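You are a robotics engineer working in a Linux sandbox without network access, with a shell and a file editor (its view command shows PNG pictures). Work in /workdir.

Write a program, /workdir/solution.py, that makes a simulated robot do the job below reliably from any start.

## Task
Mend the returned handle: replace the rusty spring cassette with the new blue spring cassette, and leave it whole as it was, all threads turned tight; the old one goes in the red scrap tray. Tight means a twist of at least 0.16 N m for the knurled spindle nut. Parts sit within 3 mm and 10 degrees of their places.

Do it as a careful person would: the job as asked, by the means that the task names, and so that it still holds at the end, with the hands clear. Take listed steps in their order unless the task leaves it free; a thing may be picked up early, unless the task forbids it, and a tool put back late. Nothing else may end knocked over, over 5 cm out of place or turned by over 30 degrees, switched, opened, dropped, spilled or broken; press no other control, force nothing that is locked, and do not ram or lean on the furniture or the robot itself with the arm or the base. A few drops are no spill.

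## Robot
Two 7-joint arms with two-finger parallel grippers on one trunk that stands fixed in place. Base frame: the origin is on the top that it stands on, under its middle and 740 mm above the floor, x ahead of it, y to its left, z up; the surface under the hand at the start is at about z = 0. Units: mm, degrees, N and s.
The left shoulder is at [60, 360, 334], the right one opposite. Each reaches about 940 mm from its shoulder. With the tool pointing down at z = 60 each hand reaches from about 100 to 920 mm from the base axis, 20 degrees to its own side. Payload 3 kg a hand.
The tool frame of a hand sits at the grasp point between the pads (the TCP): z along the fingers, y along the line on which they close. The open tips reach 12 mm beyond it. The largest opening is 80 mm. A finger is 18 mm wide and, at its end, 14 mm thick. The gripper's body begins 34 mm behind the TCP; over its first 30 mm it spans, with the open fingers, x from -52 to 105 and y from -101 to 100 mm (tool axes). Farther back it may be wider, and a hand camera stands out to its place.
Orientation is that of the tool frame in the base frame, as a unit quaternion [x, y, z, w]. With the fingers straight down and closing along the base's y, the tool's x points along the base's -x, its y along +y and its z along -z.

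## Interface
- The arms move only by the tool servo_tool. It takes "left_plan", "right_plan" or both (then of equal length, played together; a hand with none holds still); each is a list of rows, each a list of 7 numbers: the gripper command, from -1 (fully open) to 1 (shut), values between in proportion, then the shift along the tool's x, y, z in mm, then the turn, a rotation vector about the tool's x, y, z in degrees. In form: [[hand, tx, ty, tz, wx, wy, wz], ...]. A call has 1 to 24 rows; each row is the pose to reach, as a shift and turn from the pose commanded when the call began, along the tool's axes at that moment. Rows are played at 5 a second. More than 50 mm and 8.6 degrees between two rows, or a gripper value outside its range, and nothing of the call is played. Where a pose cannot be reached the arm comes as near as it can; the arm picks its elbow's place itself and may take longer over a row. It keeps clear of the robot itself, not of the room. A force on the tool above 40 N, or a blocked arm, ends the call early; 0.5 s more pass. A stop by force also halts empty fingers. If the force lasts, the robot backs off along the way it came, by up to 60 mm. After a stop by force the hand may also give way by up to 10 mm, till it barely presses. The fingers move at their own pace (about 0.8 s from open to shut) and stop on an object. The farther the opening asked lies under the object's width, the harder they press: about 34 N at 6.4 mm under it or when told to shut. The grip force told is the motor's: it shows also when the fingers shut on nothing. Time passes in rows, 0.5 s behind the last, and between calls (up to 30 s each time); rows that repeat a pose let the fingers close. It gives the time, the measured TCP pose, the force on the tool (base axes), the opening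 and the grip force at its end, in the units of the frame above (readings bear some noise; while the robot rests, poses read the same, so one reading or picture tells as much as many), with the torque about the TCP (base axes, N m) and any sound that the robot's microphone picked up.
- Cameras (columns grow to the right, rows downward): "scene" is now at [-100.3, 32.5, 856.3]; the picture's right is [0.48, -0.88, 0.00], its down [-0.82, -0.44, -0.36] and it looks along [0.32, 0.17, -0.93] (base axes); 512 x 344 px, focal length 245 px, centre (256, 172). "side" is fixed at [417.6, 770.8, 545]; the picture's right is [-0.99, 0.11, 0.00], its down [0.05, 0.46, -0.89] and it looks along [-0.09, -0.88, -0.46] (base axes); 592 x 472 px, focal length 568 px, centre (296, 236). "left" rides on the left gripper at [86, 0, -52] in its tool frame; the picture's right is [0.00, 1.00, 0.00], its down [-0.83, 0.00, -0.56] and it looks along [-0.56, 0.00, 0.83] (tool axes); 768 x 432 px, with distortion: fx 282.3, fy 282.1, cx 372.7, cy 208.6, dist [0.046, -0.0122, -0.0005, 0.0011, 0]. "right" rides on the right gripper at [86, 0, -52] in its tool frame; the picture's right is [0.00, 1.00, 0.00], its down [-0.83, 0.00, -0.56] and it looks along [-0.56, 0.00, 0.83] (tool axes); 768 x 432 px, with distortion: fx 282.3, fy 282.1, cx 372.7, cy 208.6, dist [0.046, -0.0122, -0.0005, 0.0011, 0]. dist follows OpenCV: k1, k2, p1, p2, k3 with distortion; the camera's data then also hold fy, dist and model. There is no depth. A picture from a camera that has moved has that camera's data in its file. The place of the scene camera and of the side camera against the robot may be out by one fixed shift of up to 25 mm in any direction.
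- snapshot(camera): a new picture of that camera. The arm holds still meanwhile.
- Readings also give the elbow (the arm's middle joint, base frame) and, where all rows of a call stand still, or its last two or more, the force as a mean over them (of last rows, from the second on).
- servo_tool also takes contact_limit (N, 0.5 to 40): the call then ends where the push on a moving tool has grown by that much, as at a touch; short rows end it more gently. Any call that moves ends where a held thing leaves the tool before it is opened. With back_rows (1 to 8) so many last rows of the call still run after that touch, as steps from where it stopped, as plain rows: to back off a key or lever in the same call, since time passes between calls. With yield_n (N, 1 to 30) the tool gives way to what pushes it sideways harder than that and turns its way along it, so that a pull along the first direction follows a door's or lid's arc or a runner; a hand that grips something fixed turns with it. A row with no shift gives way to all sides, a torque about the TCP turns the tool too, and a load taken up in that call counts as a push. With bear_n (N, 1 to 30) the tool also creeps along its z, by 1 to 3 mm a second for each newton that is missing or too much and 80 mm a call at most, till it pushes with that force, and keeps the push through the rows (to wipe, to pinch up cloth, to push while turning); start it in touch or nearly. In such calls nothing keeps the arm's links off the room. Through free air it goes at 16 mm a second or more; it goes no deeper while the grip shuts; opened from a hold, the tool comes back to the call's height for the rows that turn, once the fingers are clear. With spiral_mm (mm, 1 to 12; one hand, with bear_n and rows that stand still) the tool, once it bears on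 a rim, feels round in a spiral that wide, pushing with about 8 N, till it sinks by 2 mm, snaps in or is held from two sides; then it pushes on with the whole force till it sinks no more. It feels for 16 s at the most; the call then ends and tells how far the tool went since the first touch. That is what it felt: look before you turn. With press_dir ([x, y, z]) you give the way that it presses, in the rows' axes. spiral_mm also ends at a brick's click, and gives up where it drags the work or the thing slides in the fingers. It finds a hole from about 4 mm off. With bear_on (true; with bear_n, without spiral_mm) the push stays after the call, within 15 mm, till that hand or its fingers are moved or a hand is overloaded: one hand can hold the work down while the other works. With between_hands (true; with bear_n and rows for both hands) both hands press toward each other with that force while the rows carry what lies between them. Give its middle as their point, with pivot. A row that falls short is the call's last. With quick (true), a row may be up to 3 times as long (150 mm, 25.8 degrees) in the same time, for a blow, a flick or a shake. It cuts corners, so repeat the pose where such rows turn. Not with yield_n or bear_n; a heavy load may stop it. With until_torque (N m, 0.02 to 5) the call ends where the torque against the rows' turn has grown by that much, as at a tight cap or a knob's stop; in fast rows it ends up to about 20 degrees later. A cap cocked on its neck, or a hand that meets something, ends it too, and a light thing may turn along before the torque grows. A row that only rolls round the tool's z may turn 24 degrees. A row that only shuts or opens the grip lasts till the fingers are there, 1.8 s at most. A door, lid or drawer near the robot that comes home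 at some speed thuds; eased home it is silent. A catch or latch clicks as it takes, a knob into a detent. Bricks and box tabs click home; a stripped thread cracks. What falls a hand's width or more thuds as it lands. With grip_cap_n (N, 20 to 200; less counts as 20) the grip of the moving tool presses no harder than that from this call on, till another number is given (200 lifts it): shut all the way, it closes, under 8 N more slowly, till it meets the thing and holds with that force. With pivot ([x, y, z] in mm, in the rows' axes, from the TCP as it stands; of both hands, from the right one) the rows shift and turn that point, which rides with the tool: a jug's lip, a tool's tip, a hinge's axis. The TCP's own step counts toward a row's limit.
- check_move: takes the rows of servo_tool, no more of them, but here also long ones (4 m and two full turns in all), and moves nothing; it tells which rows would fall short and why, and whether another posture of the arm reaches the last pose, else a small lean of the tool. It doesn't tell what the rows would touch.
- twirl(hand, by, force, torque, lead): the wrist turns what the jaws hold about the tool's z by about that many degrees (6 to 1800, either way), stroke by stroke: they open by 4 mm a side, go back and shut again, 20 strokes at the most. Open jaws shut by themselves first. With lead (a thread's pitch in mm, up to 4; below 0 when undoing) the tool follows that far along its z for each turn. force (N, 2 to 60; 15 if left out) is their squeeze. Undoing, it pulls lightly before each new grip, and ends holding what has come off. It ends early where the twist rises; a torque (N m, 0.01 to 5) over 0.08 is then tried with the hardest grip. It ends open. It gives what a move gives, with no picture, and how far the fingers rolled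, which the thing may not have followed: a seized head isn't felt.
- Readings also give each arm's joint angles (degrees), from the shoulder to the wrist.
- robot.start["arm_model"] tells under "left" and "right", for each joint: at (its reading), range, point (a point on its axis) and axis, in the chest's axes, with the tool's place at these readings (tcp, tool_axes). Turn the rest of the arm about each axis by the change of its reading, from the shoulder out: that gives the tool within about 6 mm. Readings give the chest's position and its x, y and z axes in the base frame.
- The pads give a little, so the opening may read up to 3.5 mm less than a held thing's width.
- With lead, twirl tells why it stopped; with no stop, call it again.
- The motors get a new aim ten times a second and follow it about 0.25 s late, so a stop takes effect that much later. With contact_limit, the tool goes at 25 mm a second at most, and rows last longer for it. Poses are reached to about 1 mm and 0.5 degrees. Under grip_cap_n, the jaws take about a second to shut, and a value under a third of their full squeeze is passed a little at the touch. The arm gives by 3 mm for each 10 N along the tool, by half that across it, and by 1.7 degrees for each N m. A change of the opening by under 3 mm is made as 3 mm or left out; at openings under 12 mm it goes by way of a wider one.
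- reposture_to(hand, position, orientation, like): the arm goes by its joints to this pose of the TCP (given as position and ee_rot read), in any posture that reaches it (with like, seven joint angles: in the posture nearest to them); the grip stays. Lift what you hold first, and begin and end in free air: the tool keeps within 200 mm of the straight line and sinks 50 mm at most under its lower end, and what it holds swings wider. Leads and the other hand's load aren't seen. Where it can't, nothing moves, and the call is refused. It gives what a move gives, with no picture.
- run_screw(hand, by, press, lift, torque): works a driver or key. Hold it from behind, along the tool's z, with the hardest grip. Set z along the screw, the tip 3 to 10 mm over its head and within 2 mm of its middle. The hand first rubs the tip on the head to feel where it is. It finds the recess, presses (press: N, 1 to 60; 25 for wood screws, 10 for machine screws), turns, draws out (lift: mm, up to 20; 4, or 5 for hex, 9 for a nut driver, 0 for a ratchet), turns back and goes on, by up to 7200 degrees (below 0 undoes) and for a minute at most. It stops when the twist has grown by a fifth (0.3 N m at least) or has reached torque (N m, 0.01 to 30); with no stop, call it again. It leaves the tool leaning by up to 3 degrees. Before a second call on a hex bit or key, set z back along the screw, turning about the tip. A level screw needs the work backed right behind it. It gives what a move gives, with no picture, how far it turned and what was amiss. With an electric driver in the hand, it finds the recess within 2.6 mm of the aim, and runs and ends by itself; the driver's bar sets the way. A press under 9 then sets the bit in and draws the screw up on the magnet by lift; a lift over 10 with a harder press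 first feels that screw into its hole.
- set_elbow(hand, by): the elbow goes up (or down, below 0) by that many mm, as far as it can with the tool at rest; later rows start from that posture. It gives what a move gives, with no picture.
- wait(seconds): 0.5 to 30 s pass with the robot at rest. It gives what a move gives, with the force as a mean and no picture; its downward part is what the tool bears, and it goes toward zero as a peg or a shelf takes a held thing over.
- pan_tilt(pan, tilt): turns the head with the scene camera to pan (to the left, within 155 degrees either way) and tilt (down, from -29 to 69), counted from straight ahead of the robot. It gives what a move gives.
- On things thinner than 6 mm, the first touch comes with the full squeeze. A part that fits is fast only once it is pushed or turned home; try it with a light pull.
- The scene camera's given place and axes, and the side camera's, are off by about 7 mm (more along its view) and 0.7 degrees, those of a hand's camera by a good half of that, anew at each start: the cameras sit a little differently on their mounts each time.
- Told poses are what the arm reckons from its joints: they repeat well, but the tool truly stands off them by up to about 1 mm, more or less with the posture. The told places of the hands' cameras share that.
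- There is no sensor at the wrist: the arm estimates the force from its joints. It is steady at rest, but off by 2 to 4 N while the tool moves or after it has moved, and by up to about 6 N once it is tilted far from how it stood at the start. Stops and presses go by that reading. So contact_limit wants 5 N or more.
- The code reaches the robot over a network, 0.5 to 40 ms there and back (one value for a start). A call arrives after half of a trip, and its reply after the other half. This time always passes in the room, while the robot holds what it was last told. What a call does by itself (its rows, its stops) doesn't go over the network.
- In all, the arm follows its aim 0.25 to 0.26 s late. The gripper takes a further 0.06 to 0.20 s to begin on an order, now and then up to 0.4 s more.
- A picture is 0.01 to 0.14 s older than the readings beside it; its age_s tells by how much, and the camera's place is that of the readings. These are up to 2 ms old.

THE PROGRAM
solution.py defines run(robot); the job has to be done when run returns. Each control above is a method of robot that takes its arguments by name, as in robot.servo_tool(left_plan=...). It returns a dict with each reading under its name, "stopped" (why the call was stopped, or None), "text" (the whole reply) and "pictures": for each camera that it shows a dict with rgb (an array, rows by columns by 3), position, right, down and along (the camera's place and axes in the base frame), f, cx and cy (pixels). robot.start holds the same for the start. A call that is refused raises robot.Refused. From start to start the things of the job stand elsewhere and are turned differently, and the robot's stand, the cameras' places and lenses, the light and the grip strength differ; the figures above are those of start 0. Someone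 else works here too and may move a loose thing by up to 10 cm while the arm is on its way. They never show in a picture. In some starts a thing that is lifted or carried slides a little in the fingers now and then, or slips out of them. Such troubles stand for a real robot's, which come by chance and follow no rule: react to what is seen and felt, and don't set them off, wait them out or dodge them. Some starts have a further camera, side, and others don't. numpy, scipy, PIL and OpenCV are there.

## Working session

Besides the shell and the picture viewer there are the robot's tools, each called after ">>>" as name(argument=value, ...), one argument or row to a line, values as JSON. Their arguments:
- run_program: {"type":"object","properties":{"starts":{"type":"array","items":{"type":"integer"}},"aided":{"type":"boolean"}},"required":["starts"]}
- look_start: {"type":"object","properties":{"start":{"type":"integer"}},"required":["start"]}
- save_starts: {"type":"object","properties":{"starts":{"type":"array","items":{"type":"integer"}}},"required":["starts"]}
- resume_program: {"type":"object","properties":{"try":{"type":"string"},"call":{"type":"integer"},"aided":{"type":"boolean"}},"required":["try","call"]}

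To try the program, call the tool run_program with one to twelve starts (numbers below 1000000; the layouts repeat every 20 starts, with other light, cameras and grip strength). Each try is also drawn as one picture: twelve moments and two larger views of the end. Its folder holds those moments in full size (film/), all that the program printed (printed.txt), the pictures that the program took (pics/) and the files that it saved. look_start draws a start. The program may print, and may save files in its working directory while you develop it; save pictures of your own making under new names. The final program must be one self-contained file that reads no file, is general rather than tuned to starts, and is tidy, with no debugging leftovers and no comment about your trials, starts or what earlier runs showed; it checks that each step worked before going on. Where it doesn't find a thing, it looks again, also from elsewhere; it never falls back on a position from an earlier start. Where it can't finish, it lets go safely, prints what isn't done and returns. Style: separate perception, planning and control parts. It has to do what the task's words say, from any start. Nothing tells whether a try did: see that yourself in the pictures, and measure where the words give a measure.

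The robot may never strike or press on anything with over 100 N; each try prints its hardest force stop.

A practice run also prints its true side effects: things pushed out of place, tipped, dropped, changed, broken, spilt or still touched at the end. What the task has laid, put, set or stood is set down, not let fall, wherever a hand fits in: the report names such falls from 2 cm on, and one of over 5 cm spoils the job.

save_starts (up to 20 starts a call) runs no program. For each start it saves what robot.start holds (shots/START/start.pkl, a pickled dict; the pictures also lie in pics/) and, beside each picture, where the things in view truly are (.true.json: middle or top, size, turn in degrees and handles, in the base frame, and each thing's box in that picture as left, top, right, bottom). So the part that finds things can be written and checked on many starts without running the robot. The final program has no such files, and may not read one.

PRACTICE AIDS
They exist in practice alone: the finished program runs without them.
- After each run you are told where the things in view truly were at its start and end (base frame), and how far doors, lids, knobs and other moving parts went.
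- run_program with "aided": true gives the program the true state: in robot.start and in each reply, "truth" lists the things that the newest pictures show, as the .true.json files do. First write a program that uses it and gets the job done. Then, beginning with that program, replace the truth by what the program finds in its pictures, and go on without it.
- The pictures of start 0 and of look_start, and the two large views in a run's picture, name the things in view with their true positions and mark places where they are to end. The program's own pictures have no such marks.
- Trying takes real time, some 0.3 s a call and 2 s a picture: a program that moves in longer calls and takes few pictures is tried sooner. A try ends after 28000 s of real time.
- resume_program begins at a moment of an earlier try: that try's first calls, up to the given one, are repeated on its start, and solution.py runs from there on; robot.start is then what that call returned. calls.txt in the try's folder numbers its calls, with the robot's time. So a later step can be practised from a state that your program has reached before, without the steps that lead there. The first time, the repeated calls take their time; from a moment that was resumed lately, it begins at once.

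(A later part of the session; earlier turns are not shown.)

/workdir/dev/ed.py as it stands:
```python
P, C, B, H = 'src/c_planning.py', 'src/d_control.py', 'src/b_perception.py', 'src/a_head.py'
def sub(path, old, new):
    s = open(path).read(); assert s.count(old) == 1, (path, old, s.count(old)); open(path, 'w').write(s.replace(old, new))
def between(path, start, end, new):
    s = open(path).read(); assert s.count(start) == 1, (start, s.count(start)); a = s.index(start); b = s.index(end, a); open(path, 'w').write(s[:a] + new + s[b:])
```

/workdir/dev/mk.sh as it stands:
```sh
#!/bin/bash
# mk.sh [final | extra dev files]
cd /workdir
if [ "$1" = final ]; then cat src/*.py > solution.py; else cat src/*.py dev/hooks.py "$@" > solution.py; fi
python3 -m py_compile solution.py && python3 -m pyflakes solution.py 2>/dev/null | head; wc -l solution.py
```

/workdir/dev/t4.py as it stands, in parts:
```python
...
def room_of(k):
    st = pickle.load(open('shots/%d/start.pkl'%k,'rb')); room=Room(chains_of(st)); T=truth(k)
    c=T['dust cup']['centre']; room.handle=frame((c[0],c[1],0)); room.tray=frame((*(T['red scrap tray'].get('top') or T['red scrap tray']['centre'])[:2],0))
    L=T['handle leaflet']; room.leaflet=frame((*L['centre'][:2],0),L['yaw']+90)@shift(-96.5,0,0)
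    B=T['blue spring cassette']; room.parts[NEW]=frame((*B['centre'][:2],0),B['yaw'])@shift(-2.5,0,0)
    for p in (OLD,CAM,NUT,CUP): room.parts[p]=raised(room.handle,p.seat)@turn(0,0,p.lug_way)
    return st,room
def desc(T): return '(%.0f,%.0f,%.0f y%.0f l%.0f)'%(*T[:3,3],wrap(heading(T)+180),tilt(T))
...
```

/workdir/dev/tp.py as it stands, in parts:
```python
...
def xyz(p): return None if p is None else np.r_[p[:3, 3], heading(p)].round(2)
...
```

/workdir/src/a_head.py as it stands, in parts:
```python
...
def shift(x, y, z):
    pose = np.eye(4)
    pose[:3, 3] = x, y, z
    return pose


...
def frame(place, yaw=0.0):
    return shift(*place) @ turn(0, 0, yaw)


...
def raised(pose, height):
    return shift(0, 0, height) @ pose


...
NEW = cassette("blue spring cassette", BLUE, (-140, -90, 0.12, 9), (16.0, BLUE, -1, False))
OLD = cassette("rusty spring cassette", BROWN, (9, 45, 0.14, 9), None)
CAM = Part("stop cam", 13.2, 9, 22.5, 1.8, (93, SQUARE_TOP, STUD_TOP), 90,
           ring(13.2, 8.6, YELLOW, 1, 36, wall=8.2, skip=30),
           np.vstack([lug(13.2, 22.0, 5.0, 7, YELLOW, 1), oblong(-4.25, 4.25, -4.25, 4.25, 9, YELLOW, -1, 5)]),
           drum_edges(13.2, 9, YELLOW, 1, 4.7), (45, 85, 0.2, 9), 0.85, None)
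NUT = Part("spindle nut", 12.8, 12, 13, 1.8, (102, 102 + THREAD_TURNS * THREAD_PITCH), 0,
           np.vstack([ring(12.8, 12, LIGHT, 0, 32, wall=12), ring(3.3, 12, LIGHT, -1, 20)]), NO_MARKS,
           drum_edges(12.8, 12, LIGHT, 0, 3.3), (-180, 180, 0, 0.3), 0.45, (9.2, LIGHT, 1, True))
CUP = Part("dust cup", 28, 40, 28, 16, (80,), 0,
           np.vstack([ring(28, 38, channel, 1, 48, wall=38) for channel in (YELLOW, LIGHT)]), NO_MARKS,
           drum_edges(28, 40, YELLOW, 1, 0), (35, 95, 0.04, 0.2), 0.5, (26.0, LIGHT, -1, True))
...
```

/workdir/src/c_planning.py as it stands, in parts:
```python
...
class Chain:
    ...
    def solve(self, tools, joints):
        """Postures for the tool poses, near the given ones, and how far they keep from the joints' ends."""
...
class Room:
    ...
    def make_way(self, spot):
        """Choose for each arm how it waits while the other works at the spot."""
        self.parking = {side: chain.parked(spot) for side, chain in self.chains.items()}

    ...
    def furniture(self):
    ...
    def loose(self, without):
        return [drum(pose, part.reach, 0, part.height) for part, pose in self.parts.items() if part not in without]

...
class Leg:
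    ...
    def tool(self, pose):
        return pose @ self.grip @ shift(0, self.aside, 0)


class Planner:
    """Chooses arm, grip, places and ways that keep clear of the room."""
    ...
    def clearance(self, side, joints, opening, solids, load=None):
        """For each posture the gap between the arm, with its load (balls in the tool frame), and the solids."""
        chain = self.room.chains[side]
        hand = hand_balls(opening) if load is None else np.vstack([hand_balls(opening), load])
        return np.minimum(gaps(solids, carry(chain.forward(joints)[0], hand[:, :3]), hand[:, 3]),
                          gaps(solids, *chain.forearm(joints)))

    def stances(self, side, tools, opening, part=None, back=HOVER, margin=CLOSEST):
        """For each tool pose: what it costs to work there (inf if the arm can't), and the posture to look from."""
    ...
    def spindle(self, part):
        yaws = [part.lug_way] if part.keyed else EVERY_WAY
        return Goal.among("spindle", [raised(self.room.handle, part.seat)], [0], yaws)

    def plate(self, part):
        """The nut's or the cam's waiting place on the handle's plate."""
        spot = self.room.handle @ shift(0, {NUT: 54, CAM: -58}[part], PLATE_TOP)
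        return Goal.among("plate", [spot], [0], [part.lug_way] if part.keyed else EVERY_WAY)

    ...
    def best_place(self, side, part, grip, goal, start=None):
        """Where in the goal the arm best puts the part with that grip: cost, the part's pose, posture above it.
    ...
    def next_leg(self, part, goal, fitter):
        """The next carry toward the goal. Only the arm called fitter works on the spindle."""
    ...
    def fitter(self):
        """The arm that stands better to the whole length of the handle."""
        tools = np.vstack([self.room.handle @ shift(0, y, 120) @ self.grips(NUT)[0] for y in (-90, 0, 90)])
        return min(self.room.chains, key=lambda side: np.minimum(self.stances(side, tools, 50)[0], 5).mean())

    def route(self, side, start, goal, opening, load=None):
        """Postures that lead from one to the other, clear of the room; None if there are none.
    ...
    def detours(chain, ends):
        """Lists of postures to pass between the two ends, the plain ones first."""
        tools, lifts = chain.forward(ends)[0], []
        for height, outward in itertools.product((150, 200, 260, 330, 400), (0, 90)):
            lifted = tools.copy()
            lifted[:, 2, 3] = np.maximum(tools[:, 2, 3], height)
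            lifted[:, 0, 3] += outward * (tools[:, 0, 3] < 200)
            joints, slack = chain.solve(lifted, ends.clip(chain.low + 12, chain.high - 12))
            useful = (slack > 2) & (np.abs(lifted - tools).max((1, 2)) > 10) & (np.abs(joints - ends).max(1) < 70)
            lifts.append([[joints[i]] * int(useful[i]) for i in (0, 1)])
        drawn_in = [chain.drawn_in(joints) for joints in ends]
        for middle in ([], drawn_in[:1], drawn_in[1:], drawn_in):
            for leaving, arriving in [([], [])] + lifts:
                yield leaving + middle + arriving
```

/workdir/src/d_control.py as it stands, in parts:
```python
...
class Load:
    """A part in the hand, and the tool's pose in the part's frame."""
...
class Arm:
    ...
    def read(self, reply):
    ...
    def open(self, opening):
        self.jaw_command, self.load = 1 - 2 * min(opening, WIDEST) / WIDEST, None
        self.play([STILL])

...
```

```bash
cd /workdir && cat dev/f.sh; dev/f.sh 036_start75 195 335 "servo|reposs" 190 | head -150
```

```text
f () 
{ 
    grep -v "^\.\.\.\." runs/$1/printed.txt | awk -v a=$2 -v b=$3 '/#[0-9]+ /{match($0,/#[0-9]+/); n=substr($0,RSTART+1,RLENGTH-1)+0} n>=a && n<=b' | grep -Ev "${4:-zzzz}" | cut -c1-${5:-175}
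}
f "$@"
   #195 482s l repos  (49.0 -138.6 88.9 y-36.5 t20.0) q[80,22,8,128,18,45,37] f[0,-3,-1] op79.9/0  dq 3
   #196 look left 
  find blue spri 12 (33.9 -110.5 0.0 y-14.3 t0.0) share 0.89 TRUE [37.0, -111.0, 7.0] y-15.0 t0
   #198 look left 
  find blue spri 12 (34.2 -110.5 0.0 y-14.1 t0.0) share 0.91 TRUE [37.0, -111.0, 7.0] y-15.0 t0
The blue spring cassette: there is no free way for the arm. Trying again.
   #204 492s l repos  (103.2 -119.7 63.0 y-0.3 t20.0) q[68,22,13,136,31,30,52] f[-2,-4,-1] op36.6/35  dq 0
   #209 501s l repos  (140.4 -108.6 199.4 y14.9 t33.8) q[59,3,12,138,44,51,54] f[1,-3,0] op57.8/0  dq 4
   #210 look left 
   #211 502s l repos  (72.7 -93.1 200.2 y-45.2 t10.0) q[66,-1,21,140,9,49,35] f[0,-4,0] op57.8/0  dq 19
   #212 look left 
  spindle blue spri (249.8 29.8 80.0 y-145.0 t0.0) dz 0.0 share 0.00 TRUE [103.0, -119.0, 7.0] y22.0 t0
  spindle blue spri (249.8 29.8 80.0 y15.4 t0.0) dz 0.0 share 0.12 TRUE [103.0, -119.0, 7.0] y22.0 t0
  fallen blue spri 2 0.83 (99 -121 7) t0 b0 | 0.44 (105 -123 20) t69 b-32 | 0.26 (88 -127 7) t0 b0 TRUE [103.0, -119.0, 7.0] y22.0 t0
   #213 506s l repos  (139.5 -132.0 115.3 y-14.8 t34.0) q[63,22,9,124,29,58,37] f[-1,-3,1] op57.8/0  dq 2
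   #214 look left 
   #215 508s l repos  (94.6 -104.9 122.1 y-74.9 t4.9) q[45,13,39,140,-14,35,20] f[2,-2,-1] op57.8/0  dq 1
   #216 look left 
   #217 511s l repos  (115.0 -120.0 122.1 y-180.0 t5.2) q[45,14,37,140,-28,31,-75] f[0,-3,0] op57.8/0  dq 2
   #218 look left 
  INSPECT blue spri 3 0.82 (100 -120 7) t0 b0 | 0.82 (100 -120 7) t0 b0 TRUE [103.0, -119.0, 7.0] y22.0 t0
  find blue spri 3 (99.7 -120.7 0.0 y22.1 t0.0) share 0.95 TRUE [103.0, -119.0, 7.0] y22.0 t0
  find blue spri 3 (99.4 -120.9 0.0 y20.9 t0.0) share 0.96 TRUE [103.0, -119.0, 7.0] y22.0 t0
  find blue spri 3 (99.2 -120.7 0.0 y23.0 t0.0) share 0.90 TRUE [103.0, -119.0, 7.0] y22.0 t0
  leg blue spri ('left', '(106.4 -137.4 18.0 y12.1 t20.0)', 'aside -18', 'relay', 'cost 31.5') 6.1s
   #219 520s l repos  (115.0 -120.2 149.8 y-180.0 t5.2) q[42,9,41,140,-21,33,-80] f[-1,-2,-1] op57.8/0  dq 0
   #220 522s l repos  (124.2 -121.0 145.9 y-83.9 t7.4) q[51,10,30,139,4,35,-6] f[-2,-4,1] op57.8/0  dq 3
   #221 525s l repos  (131.2 -131.9 150.5 y12.1 t20.1) q[61,10,17,137,29,37,66] f[1,-3,0] op57.8/0  dq 3
   #222 526s l repos  (131.8 -132.2 88.8 y11.9 t20.2) q[63,19,15,136,32,30,61] f[0,-5,2] op57.8/0  dq 1
   #223 look left 
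  find blue spri 12 (100.3 -120.3 0.0 y22.2 t0.0) share 0.90 TRUE [103.0, -119.0, 7.0] y22.0 t0
The blue spring cassette: there is no free way for the arm. Trying again.
   #229 535s l repos  (103.3 -120.1 63.8 y0.2 t19.8) q[68,22,13,136,31,30,53] f[-1,-4,-2] op36.3/35  dq 1
   #234 544s l repos  (140.5 -109.1 198.9 y14.7 t33.7) q[58,3,13,138,44,51,54] f[0,-3,0] op57.4/0  dq 4
   #235 look left 
   #236 545s l repos  (73.0 -93.3 199.9 y-45.1 t9.9) q[65,-1,21,140,9,49,35] f[1,-4,-1] op57.4/0  dq 19
   #237 look left 
  spindle blue spri (249.8 29.8 80.0 y175.0 t0.0) dz 0.0 share 0.00 TRUE [103.0, -119.0, 7.0] y12.0 t0
  spindle blue spri (249.8 29.8 80.0 y59.8 t0.0) dz 0.0 share 0.12 TRUE [103.0, -119.0, 7.0] y12.0 t0
  fallen blue spri 2 0.45 (100 -120 22) t88 b-30 | 0.35 (102 -109 19) t90 b62 | 0.27 (91 -128 19) t90 b-46 TRUE [103.0, -119.0, 7.0] y12.0 t0
   #238 549s l repos  (172.5 -170.4 188.9 y0.3 t34.2) q[61,17,9,119,33,62,49] f[0,-2,0] op57.4/0  dq 1
   #239 look left 
  fallen blue spri 1 0.88 (99 -119 7) t0 b0 | 0.45 (107 -114 19) t90 b46 | 0.24 (88 -122 7) t0 b0 TRUE [103.0, -119.0, 7.0] y12.0 t0
   #240 551s l repos  (142.0 -119.4 115.1 y0.0 t34.1) q[61,18,11,131,39,50,41] f[-2,-4,1] op57.4/0  dq 1
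   #241 look left 
   #242 552s l repos  (123.5 -101.2 111.8 y-37.6 t19.3) q[52,16,26,136,12,42,31] f[1,-3,-2] op57.4/0  dq 1
   #243 553s l repos  (94.7 -103.8 122.2 y-75.3 t4.9) q[45,13,39,141,-14,35,20] f[1,-2,0] op57.4/0  dq 1
   #244 look left 
   #245 556s l repos  (114.8 -119.0 122.4 y179.8 t5.2) q[44,14,38,140,-28,31,-75] f[-1,-2,0] op57.4/0  dq 3
   #246 look left 
  INSPECT blue spri 3 0.88 (99 -120 7) t0 b0 | 0.41 (107 -121 20) t69 b-18 TRUE [103.0, -119.0, 7.0] y12.0 t0
  find blue spri 3 (99.6 -119.8 0.0 y11.2 t0.0) share 1.00 TRUE [103.0, -119.0, 7.0] y12.0 t0
  find blue spri 3 (99.1 -120.3 0.0 y10.9 t0.0) share 0.91 TRUE [103.0, -119.0, 7.0] y12.0 t0
  find blue spri 3 (98.9 -120.1 0.0 y12.6 t0.0) share 0.96 TRUE [103.0, -119.0, 7.0] y12.0 t0
  leg blue spri ('left', '(102.7 -120.0 18.0 y-3.8 t20.0)', 'aside 0', 'relay', 'cost 23.3') 6.5s
   #247 566s l repos  (114.7 -119.8 149.7 y179.9 t5.2) q[42,9,41,140,-21,33,-80] f[2,-1,0] op57.4/0  dq 0
   #248 568s l repos  (127.3 -114.3 144.4 y-91.4 t7.6) q[53,10,27,138,2,38,-13] f[0,-4,1] op57.4/0  dq 2
   #249 570s l repos  (128.2 -121.6 150.1 y-3.7 t20.1) q[66,10,12,135,25,44,54] f[2,-3,0] op57.4/0  dq 3
   #250 572s l repos  (128.0 -121.8 88.6 y-3.8 t20.1) q[66,19,12,135,26,36,51] f[1,-3,0] op57.4/0  dq 3
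   #251 look left 
  find blue spri 12 (99.6 -120.3 0.0 y11.0 t0.0) share 0.93 TRUE [103.0, -119.0, 7.0] y12.0 t0
The blue spring cassette: there is no free way for the arm. Trying again.
   #257 581s l repos  (103.3 -120.2 63.2 y0.0 t20.0) q[68,22,14,136,31,30,53] f[0,-4,2] op36.6/35  dq 1
   #262 589s l repos  (141.0 -109.0 199.3 y15.1 t33.9) q[58,3,13,138,45,51,54] f[1,-2,0] op57.4/0  dq 4
   #263 look left 
   #264 591s l repos  (72.3 -92.4 199.8 y-45.1 t9.8) q[65,-1,22,140,9,49,35] f[2,-2,0] op57.4/0  dq 19
   #265 look left 
  spindle blue spri (249.8 29.8 80.0 y-175.0 t0.0) dz 0.0 share 0.00 TRUE [102.0, -120.0, 7.0] y15.0 t0
  spindle blue spri (249.8 29.8 80.0 y64.7 t0.0) dz 0.0 share 0.11 TRUE [102.0, -120.0, 7.0] y15.0 t0
  fallen blue spri 2 0.57 (94 -116 21) t72 b124 | 0.45 (105 -124 20) t67 b-34 | 0.26 (89 -127 7) t0 b0 TRUE [102.0, -120.0, 7.0] y15.0 t0
   #266 594s l repos  (135.4 -127.3 129.1 y-15.0 t34.0) q[65,20,8,125,30,59,36] f[-1,-3,1] op57.4/0  dq 0
   #267 look left 
   #268 596s l repos  (129.4 -106.1 126.3 y-74.9 t17.2) q[55,15,24,133,6,47,0] f[-1,-3,0] op57.4/0  dq 0
   #269 598s l repos  (105.8 -104.1 136.8 y-135.0 t5.0) q[45,10,39,141,-18,35,-36] f[0,-3,0] op57.4/0  dq 0
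   #270 look left 
   #271 601s l repos  (102.6 -130.2 136.2 y120.1 t5.0) q[44,12,39,142,-22,26,-138] f[0,-4,-2] op57.4/0  dq 2
   #272 look left 
  INSPECT blue spri 3 0.90 (100 -120 7) t3 b-151 | 0.90 (100 -120 7) t2 b-157 TRUE [102.0, -120.0, 7.0] y15.0 t0
  find blue spri 3 (99.3 -120.4 0.0 y16.2 t0.0) share 0.93 TRUE [102.0, -120.0, 7.0] y15.0 t0
  find blue spri 3 (99.0 -120.8 0.0 y14.5 t0.0) share 0.90 TRUE [102.0, -120.0, 7.0] y15.0 t0
  find blue spri 3 (99.3 -120.8 0.0 y16.1 t0.0) share 0.98 TRUE [102.0, -120.0, 7.0] y15.0 t0
  leg blue spri ('left', '(102.4 -120.3 18.0 y1.2 t20.0)', 'aside 0', 'relay', 'cost 30.7') 6.5s
   #273 611s l repos  (192.4 -130.2 149.4 y120.1 t5.0) q[36,12,38,139,-18,28,-152] f[-2,-2,-1] op57.4/0  dq 0
   #274 616s l repos  (218.1 -119.7 150.0 y1.0 t19.8) q[60,13,8,130,23,47,51] f[0,-3,0] op57.4/0  dq 2
   #275 617s l repos  (127.9 -120.1 87.9 y1.2 t20.0) q[68,18,11,136,30,34,53] f[1,-3,2] op57.4/0  dq 1
   #276 look left 
  find blue spri 12 (99.5 -120.8 0.0 y14.5 t0.0) share 0.93 TRUE [102.0, -120.0, 7.0] y15.0 t0
The blue spring cassette: the hand was stopped on its way. Trying again.
   #282 625s l repos  (141.8 -120.7 199.3 y-0.1 t33.9) q[64,8,7,131,37,60,47] f[1,-5,-1] op57.4/0  dq 1
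   #283 look left 
   #284 626s l repos  (73.0 -93.4 200.1 y-45.0 t9.9) q[72,-1,15,140,9,49,35] f[0,-3,0] op57.4/0  dq 13
   #285 look left 
  spindle blue spri (249.8 29.8 80.0 y-135.0 t0.0) dz 0.0 share 0.00 TRUE [71.0, -79.0, 7.0] y11.0 t0
  spindle blue spri (249.8 29.8 80.0 y-61.1 t0.0) dz 0.0 share 0.10 TRUE [71.0, -79.0, 7.0] y11.0 t0
  fallen blue spri 2 0.90 (67 -79 7) t0 b0 | 0.47 (64 -78 21) t79 b-20 | 0.45 (70 -82 21) t83 b152 TRUE [71.0, -79.0, 7.0] y11.0 t0
   #286 630s l repos  (103.9 -100.5 115.5 y-29.6 t34.0) q[69,20,8,127,25,61,30] f[0,-3,0] op57.4/0  dq 2
   #287 look left 
   #288 631s l repos  (72.1 -86.4 122.6 y-60.2 t16.9) q[81,12,5,137,9,48,19] f[0,-2,0] op57.4/0  dq 3
   #289 look left 
   #290 632s l repos  (161.6 -86.0 150.0 y-60.0 t17.0) q[74,10,1,133,6,53,12] f[1,-4,-1] op57.4/0  dq 1
   #291 634s l repos  (188.5 -81.0 143.8 y-148.2 t7.1) q[75,5,0,145,-14,31,-62] f[0,-5,0] op57.4/0  dq 7
   #292 637s l repos  (153.9 -71.9 150.0 y120.0 t17.1) q[70,0,4,157,-32,8,-136] f[2,-2,0] op57.4/0  dq 18
   #293 638s l repos  (63.5 -72.2 123.6 y120.2 t17.1) q[90,4,-6,155,-51,8,-106] f[1,-2,-2] op57.4/0  dq 6
   #294 look left 
  INSPECT blue spri 3 0.86 (68 -80 7) t0 b0 | 0.86 (68 -80 7) t0 b0 TRUE [71.0, -79.0, 7.0] y11.0 t0
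  find blue spri 3 (67.9 -79.5 0.0 y11.8 t0.0) share 1.00 TRUE [71.0, -79.0, 7.0] y11.0 t0
  find blue spri 3 (67.9 -79.6 0.0 y10.2 t0.0) share 0.74 TRUE [71.0, -79.0, 7.0] y11.0 t0
  find blue spri 3 (67.2 -79.8 0.0 y12.2 t0.0) share 0.76 TRUE [71.0, -79.0, 7.0] y11.0 t0
  leg blue spri ('right', '(74.9 -62.5 18.8 y-8.2 t30.0)', 'aside 18', 'relay', 'cost 24.8') 5.1s
   #295 647s l repos  (63.6 -71.6 149.7 y120.1 t17.0) q[89,-1,-3,157,-40,12,-116] f[-1,-1,-1] op57.4/0  dq 0
   #296 649s l repos  (342.0 11.1 206.9 y-163.6 t17.7) q[53,-9,-1,153,-30,26,-87] f[-2,-4,-1] op57.4/0  dq 1
   #297 650s l repos  (490.6 245.2 267.5 y-89.3 t14.7) q[20,-16,-2,148,-20,41,-58] f[-1,-4,0] op57.4/0  dq 0
   #298 652s l repos  (461.9 497.1 327.1 y-18.0 t8.8) q[-15,-23,-1,144,-10,55,-28] f[0,-5,-1] op57.4/0  dq 1
   #299 654s l repos  (310.7 659.1 388.5 y50.1 t0.3) q[-50,-30,0,140,0,70,0] f[1,-3,0] op57.4/0  dq 0
   #300 656s l repos  (349.2 698.3 389.4 y48.0 t11.4) q[-20,-23,-30,132,0,68,0] f[0,-4,0] op57.4/0  dq 0
   #301 657s l repos  (383.4 742.2 362.4 y48.4 t14.4) q[8,-16,-58,123,1,67,-1] f[-2,-2,-1] op57.4/0  dq 2
   #302 659s l repos  (413.2 786.5 355.0 y49.7 t10.1) q[41,-10,-91,115,0,65,0] f[1,-4,-2] op57.4/0  dq 1
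   #303 660s r repos  (415.0 -780.7 330.4 y-49.6 t9.9) q[86,-7,-135,111,1,72,0] f[-2,0,0] op57.8/0  dq 3
   #304 661s r repos  (517.3 -501.0 274.8 y-33.9 t30.6) q[78,-18,-100,122,7,73,16] f[0,-2,1] op57.8/0  dq 2
   #305 663s r repos  (457.3 -242.7 320.1 y-16.2 t42.2) q[70,-22,-64,134,19,76,27] f[-1,-2,2] op57.8/0  dq 3
   #306 665s r repos  (286.8 -93.9 367.3 y-5.5 t41.3) q[66,-34,-31,146,24,77,44] f[-1,-2,0] op57.8/0  dq 1
   #307 666s r repos  (111.3 -67.9 329.3 y-8.3 t30.1) q[57,-42,5,158,32,78,58] f[-1,-2,0] op57.8/0  dq 1
   #308 668s r repos  (111.8 -68.2 83.4 y-8.2 t30.0) q[60,-1,12,165,58,36,26] f[-1,-1,0] op57.8/0  dq 1
   #309 look right 
  find blue spri 12 (68.3 -78.9 0.0 y9.8 t0.0) share 1.00 TRUE [71.0, -79.0, 7.0] y11.0 t0
   #315 678s r repos  (187.2 -66.5 260.0 y-10.1 t30.1) q[52,-27,1,157,30,68,47] f[-1,0,0] op36.3/35  dq 1
   #316 681s r repos  (336.5 131.3 284.1 y87.9 t3.8) q[62,7,-3,116,3,60,-29] f[-3,-1,0] op36.3/35  dq 3
   #317 683s r repos  (375.8 359.2 260.4 y-169.8 t30.2) q[78,41,-11,76,-25,51,-106] f[-2,-2,-1] op36.3/35  dq 3
   #318 685s r repos  (376.1 359.6 64.7 y-169.9 t30.2) q[79,58,-13,74,-27,37,-97] f[-1,-4,0] op36.3/35  dq 3
The blue spring cassette: it has slipped out of the fingers. Trying again.
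   #322 693s r repos  (306.2 206.0 301.5 y170.3 t14.2) q[75,11,-6,111,-15,54,-93] f[-1,-2,1] op57.4/0  dq 0
   #323 694s r repos  (199.5 4.3 388.1 y162.5 t0.2) q[69,-30,0,140,0,70,-93] f[0,-1,0] op57.4/0  dq 0
   #324 696s r repos  (299.8 187.9 338.4 y173.1 t16.0) q[71,5,-1,114,-17,55,-95] f[-1,-1,1] op57.4/0  dq 5
   #325 698s r repos  (335.6 348.7 198.3 y-165.2 t34.2) q[80,39,-10,88,-36,41,-95] f[-2,-2,-1] op57.4/0  dq 2
   #326 look right 
   #327 700s r repos  (402.6 332.3 199.7 y134.9 t9.9) q[67,55,-2,52,-8,76,-67] f[-1,-1,0] op57.4/0  dq 1
   #328 look right 
  spindle blue spri (249.8 29.8 80.0 y-0.0 t0.0) dz 0.0 share 0.00 TRUE [376.0, 359.0, 7.0] y-156.0 t0
  spindle blue spri (249.8 29.8 80.0 y-0.0 t0.0) dz 0.0 share 0.00 TRUE [376.0, 359.0, 7.0] y-156.0 t0
  fallen blue spri 2 0.84 (378 359 7) t0 b0 | 0.84 (378 359 7) t0 b0 | 0.84 (378 359 7) t0 b0 TRUE [376.0, 359.0, 7.0] y-156.0 t0
   #329 703s r repos  (337.8 348.2 116.1 y-165.1 t33.9) q[82,47,-13,87,-36,33,-92] f[-1,0,0] op57.4/0  dq 2
   #330 look right 
   #331 705s r repos  (389.5 347.9 123.3 y134.9 t4.8) q[66,60,0,54,-4,67,-67] f[-2,-2,3] op57.4/0  dq 1
   #332 look right 
   #333 706s r repos  (388.8 348.3 149.4 y135.1 t4.8) q[66,59,0,54,-5,70,-67] f[-2,-2,0] op57.4/0  dq 0
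   #334 709s r repos  (364.5 351.2 149.7 y29.7 t5.0) q[66,59,0,53,3,72,36] f[-2,-1,1] op57.4/0  dq 1
   #335 710s r repos  (364.7 351.5 122.5 y29.8 t4.9) q[66,61,0,53,3,70,35] f[-1,-1,0] op57.4/0  dq 1
```

```bash
cd /workdir && dev/f.sh 036_start75 180 209 "zzzz" 200; dev/f.sh 036_start75 276 282 "zzzz" 200; grep -E "calibrate|find_tray|find_leaflet" runs/036_start75/printed.txt | head; cat dev/t30.py | head -50
```

```text
   #180 454s r repos  (231.8 310.3 149.2 y150.1 t0.1) q[50,42,31,92,-25,54,-60] f[0,0,-1] op57.8/0  dq 0
   #181 456s r repos  (179.9 188.5 300.7 y146.6 t10.0) q[63,6,18,116,-13,62,-60] f[-1,-1,-1] op57.8/0  dq 2
   #182 458s r repos  (125.2 25.2 388.1 y139.3 t0.2) q[79,-30,1,140,1,70,-60] f[0,-2,-1] op57.8/0  dq 2
   #183 460s r repos  (372.6 -126.0 388.1 y76.2 t0.1) q[36,-30,0,140,0,70,-40] f[-3,0,-1] op57.8/0  dq 1
   #184 462s r repos  (447.6 -404.7 387.6 y13.1 t0.2) q[-6,-30,-1,140,0,70,-20] f[-2,0,0] op57.8/0  dq 1
   #185 464s r repos  (310.7 -659.0 388.4 y-50.2 t0.3) q[-50,-30,0,140,0,70,0] f[0,-1,0] op57.8/0  dq 0
   #186 465s r repos  (345.9 -685.2 372.0 y-46.6 t14.7) q[-14,-25,-36,134,0,69,-1] f[0,-1,1] op57.8/0  dq 1
   #187 467s r repos  (377.0 -712.3 311.1 y-46.2 t21.0) q[21,-18,-71,128,2,68,-1] f[-1,0,1] op57.8/0  dq 2
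   #188 469s r repos  (396.7 -741.7 262.6 y-47.5 t18.6) q[57,-17,-106,121,-2,66,1] f[-3,2,3] op57.8/0  dq 3
   #189 470s r repos  (415.5 -781.3 276.4 y-49.5 t9.9) q[89,-11,-139,115,-2,65,1] f[-1,-1,2] op57.8/0  dq 7
   #190 473s l repos  (367.2 719.5 376.9 y47.7 t14.2) q[-6,-19,-44,127,1,68,-1] f[0,-1,-1] op79.9/0  dq 1
   #191 475s l repos  (311.1 659.1 387.9 y49.5 t0.3) q[-50,-30,0,140,0,70,-1] f[1,-2,-1] op79.9/0  dq 0
   #192 477s l repos  (499.6 377.8 322.7 y19.3 t6.9) q[-6,-15,2,136,6,64,12] f[1,-2,1] op79.9/0  dq 1
   #193 479s l repos  (399.3 24.3 242.6 y-9.5 t13.4) q[32,-1,10,132,12,58,25] f[1,-1,1] op79.9/0  dq 7
   #194 481s l repos  (48.7 -138.4 150.0 y-36.5 t20.0) q[80,14,7,128,17,52,38] f[2,-3,3] op79.9/0  dq 3
   #195 482s l repos  (49.0 -138.6 88.9 y-36.5 t20.0) q[80,22,8,128,18,45,37] f[0,-3,-1] op79.9/0  dq 3
   #196 look left 
  find blue spri 12 (33.9 -110.5 0.0 y-14.3 t0.0) share 0.89 TRUE [37.0, -111.0, 7.0] y-15.0 t0
   #197 482s l servo1  (47.7 -141.2 88.5 y-34.5 t20.0) f[1,-3,-2] op79.9/0  
   #198 look left 
  find blue spri 12 (34.2 -110.5 0.0 y-14.1 t0.0) share 0.91 TRUE [37.0, -111.0, 7.0] y-15.0 t0
   #199 483s l servo1  (47.7 -141.1 88.4 y-34.5 t20.0) f[1,-3,-2] op79.9/0  
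   #200 484s l servo2  (38.0 -134.9 55.9 y-34.0 t19.9) f[1,-3,1] op79.9/0  
   #201 486s l servo9 contac=10 (26.3 -127.1 17.8 y-34.0 t20.0) f[2,-4,1] op79.9/0  
   #202 488s l servo3 grip_c=40 (26.6 -126.9 18.0 y-34.0 t20.0) f[2,-4,1] op36.6/35  
   #203 489s l servo2  (39.5 -135.1 59.8 y-33.9 t20.0) f[2,-1,0] op36.6/35  
The blue spring cassette: there is no free way for the arm. Trying again.
   #204 492s l repos  (103.2 -119.7 63.0 y-0.3 t20.0) q[68,22,13,136,31,30,52] f[-2,-4,-1] op36.6/35  dq 0
   #205 496s l servo17 contac=6 (102.4 -120.4 18.2 y-0.3 t20.0) f[0,-3,1] op36.6/35 row17 TOUCH 
   #206 498s l servo1  (102.4 -120.4 18.1 y-0.3 t20.0) f[0,-3,1] op57.8/0  
   #207 499s l servo4  (128.8 -120.1 87.9 y-0.3 t20.0) f[-1,-3,0] op57.8/0  
   #208 500s l servo1  (129.0 -120.1 88.1 y-0.3 t20.0) f[-1,-3,0] op57.8/0  
   #209 501s l repos  (140.4 -108.6 199.4 y14.9 t33.8) q[59,3,12,138,44,51,54] f[1,-3,0] op57.8/0  dq 4
   #276 look left 
  find blue spri 12 (99.5 -120.8 0.0 y14.5 t0.0) share 0.93 TRUE [102.0, -120.0, 7.0] y15.0 t0
   #277 618s l servo1  (128.0 -120.2 88.4 y1.1 t20.1) f[2,-3,2] op57.4/0  
   #278 619s l servo2  (116.0 -121.2 54.8 y-0.3 t20.0) f[0,-3,0] op57.4/0  
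   #279 621s l servo9 contac=10 (104.2 -121.0 21.3 y-0.3 t20.0) f[0,-3,1] op57.4/0 row9 TOUCH 
The blue spring cassette: the hand was stopped on its way. Trying again.
   #280 622s l servo1  (104.2 -121.0 21.3 y-0.3 t20.0) f[0,-3,1] op57.4/0  
   #281 623s l servo3  (129.5 -120.8 91.9 y-0.3 t20.0) f[0,-4,0] op57.4/0  
   #282 625s l repos  (141.8 -120.7 199.3 y-0.1 t33.9) q[64,8,7,131,37,60,47] f[1,-5,-1] op57.4/0  dq 1
  find_tray (244.3 318.3 0.0 y0.5 t0.0)
  find_leaflet (367.2 -12.6 0.0 y-9.8 t0.0)
  calibrate 5 [-0.26 -2.87  3.    0.3  -0.33 -0.12] (254.2 34.7 0.0 y0.2 t0.0) -> (249.8 29.9 0.0 y-0.0 t0.0) share 0.82
  find_tray (232.2 310.7 0.0 y-0.0 t0.0)
  calibrate 5 [-1.86  1.47  1.36  0.23 -0.14 -0.19] (249.8 29.8 0.0 y-0.0 t0.0) -> (249.5 29.6 0.0 y-0.0 t0.0) share 0.80
  find_tray (235.6 310.7 0.0 y-0.0 t0.0)
  find_tray (239.6 310.2 0.0 y-0.0 t0.0)
# blue cassette moved at random: is there a plan?
exec(open('/workdir/dev/t4.py').read().split("if __name__")[0])
N=int(sys.argv[1])
for k in map(int,sys.argv[2:]):
    rng=np.random.default_rng(k); st,room=room_of(k); P=Planner(room); fit=P.fitter(); home=room.parts[NEW]
    for part,goal in [(CUP,P.bench),(NUT,P.plate),(CAM,P.plate)]:
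        g=goal(part); room.make_way(room.parts[part][:3,3]); leg=P.next_leg(part,g,fit); room.parts[part]=P.best_place(leg.side,part,leg.grip,leg.goal)[1]
    room.parts[OLD]=raised(room.tray,4); base=dict(room.parts); out=[]
    for n in range(N):
        room.parts=dict(base)
        while n:
            a=rng.uniform(0,360); p=shift(*(turn(0,0,a)[:3,0]*rng.uniform(40,100)))@home
            if room.open_bench(p[None,:3,3],27,[NEW])[0]: room.parts[NEW]=p; break
        at=room.parts[NEW]; g=P.spindle(NEW); txt=''
        for _ in range(3):
            room.make_way(room.parts[NEW][:3,3]); leg=P.next_leg(NEW,g,fit)
            if leg is None: txt+=' NONE(%.0f,%.0f rel %.0f,%.0f)'%(*at[:2,3],*(at-room.handle)[:2,3]); break
            txt+='%s%.0f%s'%(leg.side[0],leg.cost,'a' if leg.aside else '')
            if leg.goal is g: break
            room.parts[NEW]=P.best_place(leg.side,NEW,leg.grip,leg.goal)[1]
        out.append(txt)
    print(k,fit,' '.join(out),flush=True)
```

```bash
cd /workdir && sed -n 1,30p dev/t4.py; grep -E "find dust|find rusty" runs/036_start75/printed.txt | tail -8
```

```text
exec(open('/workdir/dev/tp.py').read())
def truth(k):
    T={}
    for f in glob.glob('shots/%d/pics/*.true.json'%k):
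        for t in json.load(open(f))['things']: T[t['name']]=t
    return T
def room_of(k):
    st = pickle.load(open('shots/%d/start.pkl'%k,'rb')); room=Room(chains_of(st)); T=truth(k)
    c=T['dust cup']['centre']; room.handle=frame((c[0],c[1],0)); room.tray=frame((*(T['red scrap tray'].get('top') or T['red scrap tray']['centre'])[:2],0))
    L=T['handle leaflet']; room.leaflet=frame((*L['centre'][:2],0),L['yaw']+90)@shift(-96.5,0,0)
    B=T['blue spring cassette']; room.parts[NEW]=frame((*B['centre'][:2],0),B['yaw'])@shift(-2.5,0,0)
    for p in (OLD,CAM,NUT,CUP): room.parts[p]=raised(room.handle,p.seat)@turn(0,0,p.lug_way)
    return st,room
def desc(T): return '(%.0f,%.0f,%.0f y%.0f l%.0f)'%(*T[:3,3],wrap(heading(T)+180),tilt(T))
if __name__=='__main__':
  for k in map(int,sys.argv[1:]):
    st,room=room_of(k); P=Planner(room); t=time.time(); fit=P.fitter(); print('==',k,fit,xyz(room.handle),'leaf',xyz(room.leaflet), 'new',xyz(room.parts[NEW]))
    for part,goal in [(CUP,P.bench),(NUT,P.plate),(CAM,P.plate),(OLD,P.tray),(NEW,P.spindle),(CAM,P.spindle),(NUT,P.spindle),(CUP,P.spindle)]:
        g=goal(part)
        for n in range(3):
            t=time.time(); room.make_way(room.parts[part][:3,3]); leg=P.next_leg(part,g,fit)
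            if leg is None: print('   NONE',part.name); break
            src=leg.tool(room.parts[part]); c,q=P.stances(leg.side,src[None],leg.opening,part)
            c2,place,q2=P.best_place(leg.side,part,leg.grip,leg.goal,q[0]); room.parts.pop(part)
            way=P.route(leg.side,q[0],q2,part.opening); room.parts[part]=place
            if part in (NEW,OLD,CUP) or leg.cost>1 or way is None: print('   %-5s %-5s %.1f'%(part.name[:5],leg.side,leg.cost),desc(src),round(leg.aside),'->',desc(place@leg.grip),q[0].round(),q2.round(),'hops',way and len(way),'%.1fs'%(time.time()-t))
            if leg.goal is g: break
  find rusty spr 3 (380.6 321.2 0.0 y-144.5 t0.0) share 0.54 TRUE [378.0, 319.0, 7.0] y-147.0 t0
  find rusty spr 3 (381.5 320.3 0.0 y-146.5 t0.0) share 0.54 TRUE [378.0, 319.0, 7.0] y-147.0 t0
  find rusty spr 3 (380.1 319.9 0.0 y-147.1 t0.0) share 0.95 TRUE [378.0, 319.0, 7.0] y-147.0 t0
  find rusty spr 3 (380.6 321.0 0.0 y-144.4 t0.0) share 0.52 TRUE [378.0, 319.0, 7.0] y-147.0 t0
  find rusty spr 3 (379.6 319.4 0.0 y-144.9 t0.0) share 0.55 TRUE [378.0, 319.0, 7.0] y-147.0 t0
  find rusty spr 12 (380.7 321.0 0.0 y-148.1 t0.0) share 0.52 TRUE [378.0, 319.0, 7.0] y-147.0 t0
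  find rusty spr 12 (232.2 310.8 4.0 y-32.4 t0.0) share 0.74 TRUE [235.0, 310.0, 11.0] y-29.0 t0
  find dust cup 12 (100.0 159.5 0.0 y-30.0 t0.0) share 0.69 TRUE [100.0, 160.0, 20.0] y-120.0 t0
```

```bash
cd /workdir && cat > dev/t31.py <<'E'
exec(open('/workdir/dev/t4.py').read().split("if __name__")[0])
st,room=room_of(15); P=Planner(room); fit=P.fitter(); print(fit)
room.tray=frame((239.6,310.2,0)); room.parts[CUP]=frame((100,160,0)); room.parts[OLD]=frame((232,310,4))
room.parts[NUT]=P.plate(NUT).places[0]; room.parts[CAM]=P.plate(CAM).places[0]
room.parts[NEW]=frame((99.7,-120.7,0),22); g=P.spindle(NEW)
room.make_way(room.parts[NEW][:3,3]); leg=P.next_leg(NEW,g,fit)
src=leg.tool(room.parts[NEW]); print(leg.side,desc(src),leg.cost)
c,q=P.stances(leg.side,src[None],leg.opening,NEW)
room.parts.pop(NEW)
c2,place,q2=P.best_place(leg.side,NEW,leg.grip,leg.goal,q[0]); print(c2,desc(place@leg.grip),q[0],q2)
L=Load(NEW,leg.grip)
ch=room.chains[leg.side]
above=raised(place@leg.grip,NEW.play+36); q3=ch.solve(above[None],q2[None])[0][0]
q0=ch.solve((src@shift(0,0,-44.5))[None],q)[0][0]
print(P.route(leg.side,q0,q3,36,L.balls))
ends=np.array([q0,q3]); things=room.furniture()+room.loose([])
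print('ends',P.clearance(leg.side,ends,36,things,L.balls))
for way in P.detours(ch,ends):
    stops=[q0]+way+[q3]
    path=[np.linspace(a,b,int(np.abs(b-a).max()/3)+2) for a,b in zip(stops,stops[1:])]
    print(len(way),[round(P.clearance(leg.side,p,36,things,L.balls).min()) for p in path])
for k in range(len(leg.goal.places)):
    if k%12==0: print(xyz(leg.goal.places[k]),round(leg.goal.costs[k],1), round(P.stances(leg.side,leg.goal.places[k:k+12]@leg.grip,NEW.opening,NEW)[0].min(),1))
E
dev/mk.sh final; python3 dev/t31.py 2>&1 | awk 'NR<60 || !/inf$/' | head -110
```

```text
1868 solution.py
right
left (103,-121,18 y-8 l20) 14.007952809520903
11.698384556215169 (378,283,18 y120 l20) [ 69.13  19.36   8.9  133.29  26.38  37.7   47.3 ] [ 30.25  -1.83 -13.18 166.86  89.85  13.06  48.89]
Traceback (most recent call last):
  File "/workdir/dev/t31.py", line 11, in <module>
    L=Load(NEW,leg.grip)
      ^^^^
NameError: name 'Load' is not defined. Did you mean: 'load'?
```

```bash
cd /workdir && cat dev/tp.py | head; sed -i "s/^L=Load(NEW,leg.grip)/class L: b=part_balls(NEW); balls=np.c_[carry(inverse(leg.grip),b[:,:3]),b[:,3]]/" dev/t31.py; python3 dev/t31.py 2>&1 | awk 'NR<36 || !/inf$/' | head -90
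```

```text
import sys, json, glob, time
exec(open('/workdir/src/a_head.py').read() + open('/workdir/src/b_perception.py').read() + open('/workdir/src/c_planning.py').read())
np.set_printoptions(suppress=True, linewidth=200, precision=2)
def load(f):
    d = json.load(open(f[:-4] + '.json')); d['rgb'] = cv2.imread(f)[:, :, ::-1].copy(); return d
def xyz(p): return None if p is None else np.r_[p[:3, 3], heading(p)].round(2)
def overlay(view, outline, pose, k=4, half=70):
    pts = view.project(view.seen_edges(outline, pose)[0]); c = pts.mean(0).astype(int)
    im = np.clip(255 * (view.rgb / 1.3) ** .7, 0, 255).astype(np.uint8)
    im = cv2.copyMakeBorder(im, 400, 400, 400, 400, 0); c = np.clip(c, -200, 900)
right
left (103,-121,18 y-8 l20) 14.007952809520903
11.698384556215169 (378,283,18 y120 l20) [ 69.13  19.36   8.9  133.29  26.38  37.7   47.3 ] [ 30.25  -1.83 -13.18 166.86  89.85  13.06  48.89]
None
ends [26.3   7.57]
0 [-36]
1 [26, -24]
1 [18, -30]
1 [26, -23]
1 [22, -27]
1 [26, -23]
1 [24, -26]
1 [26, -24]
1 [25, -25]
1 [26, -23]
1 [26, -27]
1 [26, -15]
2 [26, 81, -15]
2 [18, 44, -15]
2 [26, 115, -15]
2 [22, 91, -15]
2 [26, 166, -15]
2 [24, 150, -15]
2 [26, 230, -15]
2 [25, 219, -15]
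2 [26, 283, -15]
2 [26, 261, -15]
1 [13, -18]
2 [26, 70, -18]
2 [18, 44, -18]
2 [26, 110, -18]
2 [22, 91, -18]
2 [26, 145, -18]
2 [24, 131, -18]
2 [26, 151, -18]
2 [25, 148, -18]
2 [26, 151, -18]
2 [26, 151, -18]
2 [26, 151, -18]
3 [26, 81, 151, -18]
3 [18, 44, 151, -18]
3 [26, 115, 151, -18]
3 [22, 91, 151, -18]
3 [26, 166, 151, -18]
3 [24, 150, 151, -18]
3 [26, 230, 151, -18]
3 [25, 219, 151, -18]
3 [26, 283, 151, -18]
3 [26, 261, 151, -18]
[100.  80.   0.  30.] 18.2 6.6
```

```bash
cd /workdir && cat > /tmp/e.py <<'E'
exec(open('dev/ed.py').read())
sub(P, """        drawn_in = [chain.drawn_in(joints) for joints in ends]
""", """        lifts += [[[joints - [0, back, 0, 0, 0, 0, 0]] for joints in ends] for back in (15, 30)]
        drawn_in = [chain.drawn_in(joints) for joints in ends]
""")
E
python3 /tmp/e.py; python3 dev/t31.py 2>&1 | head -18; awk 'length>120{print FILENAME":"FNR": "length}' src/*.py; python3 -m pyflakes --version; python3 -m vulture --version; python3 -m pycodestyle --version
```

```text
right
left (103,-121,18 y-8 l20) 14.007952809520903
11.698384556215169 (378,283,18 y120 l20) [ 69.13  19.36   8.9  133.29  26.38  37.7   47.3 ] [ 30.25  -1.83 -13.18 166.86  89.85  13.06  48.89]
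None
ends [26.3   7.57]
0 [-36]
1 [26, -24]
1 [18, -30]
1 [26, -23]
1 [22, -27]
1 [26, -23]
1 [24, -26]
1 [26, -24]
1 [25, -25]
1 [26, -23]
1 [26, -27]
2 [26, -3, -5]
2 [26, 53, -4]
src/b_perception.py:21: 121
src/b_perception.py:313: 126
src/b_perception.py:314: 123
src/c_planning.py:27: 125
src/c_planning.py:393: 126
src/d_control.py:9: 122
src/d_control.py:209: 121
src/d_control.py:249: 122
python3.13: No module named pyflakes
python3.13: No module named vulture
python3.13: No module named pycodestyle
```

```bash
cd /workdir && cp bak/src_036/c_planning.py src/c_planning.py && cat > dev/unused.py <<'E'
import ast,re,sys,collections
src=open('solution.py').read(); t=ast.parse(src)
names=collections.Counter(re.findall(r'[A-Za-z_]\w*',re.sub(r'""".*?"""|#.*','',src,flags=re.S if 0 else 0)))
for n in ast.walk(t):
    if isinstance(n,(ast.FunctionDef,ast.ClassDef)) and names[n.name]<2: print('def',n.name)
    if isinstance(n,ast.FunctionDef):
        used=collections.Counter(m.id for m in ast.walk(n) if isinstance(m,ast.Name) and isinstance(m.ctx,ast.Load))
        for a in n.args.args:
            if not used[a.arg] and a.arg!='self': print('arg',n.name,a.arg)
        for m in ast.walk(n):
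            if isinstance(m,ast.Name) and isinstance(m.ctx,ast.Store) and not used[m.id] and m.id!='_': print('local',n.name,m.id)
for n in t.body:
    for m in ast.walk(n) if isinstance(n,(ast.Assign,ast.Import,ast.ImportFrom)) else ():
        nm=m.id if isinstance(m,ast.Name) else (m.asname or m.name) if isinstance(m,ast.alias) else None
        if nm and names[nm]<2: print('global',nm)
loads=collections.Counter(m.attr for m in ast.walk(t) if isinstance(m,ast.Attribute) and isinstance(m.ctx,ast.Load))
for m in ast.walk(t):
    if isinstance(m,ast.Attribute) and isinstance(m.ctx,ast.Store) and not loads[m.attr]: print('attr',m.attr)
for n in ast.walk(t):
    if isinstance(n,ast.FunctionDef) and not ast.get_docstring(n) and n.end_lineno-n.lineno>8: print('nodoc',n.name,n.end_lineno-n.lineno)
    if isinstance(n,ast.FunctionDef) and n.end_lineno-n.lineno>27: print('long',n.name,n.end_lineno-n.lineno)
E
dev/mk.sh final; python3 dev/unused.py; awk 'length>120{print FILENAME":"FNR": "$0}' src/*.py
```

```text
1868 solution.py
arg tray part
nodoc run 9
nodoc __init__ 16
nodoc project 9
nodoc scores 9
nodoc furniture 15
nodoc steps 10
nodoc survey 22
nodoc take 16
src/b_perception.py:21:         self.channels = np.stack([np.sqrt(grey), b - r, (r + g) / 2 - b, 1.5 * (r - g), (g - b) / (grey + 0.1)], axis=-1)
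src/b_perception.py:313:     middles = [middle for level in set(levels) for middle in peaks(lies[levels == level, :3], scores[levels == level], 3, 15)]
src/b_perception.py:314:     found = [refine_lie(views, part, lies[np.linalg.norm(lies[:, :3] - middle, axis=1) < 10], floor) for middle in middles]
src/c_planning.py:27:     return np.array([(x, y, z, size) for x, y in [*rim, (0, 0), (part.reach - size, 0)] for z in (size, part.height - size)])
src/c_planning.py:393:         detour = sum(np.linalg.norm(spots - pose[:3, 3], axis=1) for pose in (room.handle, room.parts.get(part, room.handle)))
src/d_control.py:9: SEATED = 5.0                                    # how far above its seat a part may seem to be, having slid in the fingers
src/d_control.py:209:                 yield from self.planner.sights(arm.side, spot, distance + farther, lean + steeper, arm.joints, taken)[:2]
src/d_control.py:249:         tries = [find_part(view, NEW, shift(250, 0, 0), 520, lambda places: room.open_bench(places, 2)) for view in views]
```

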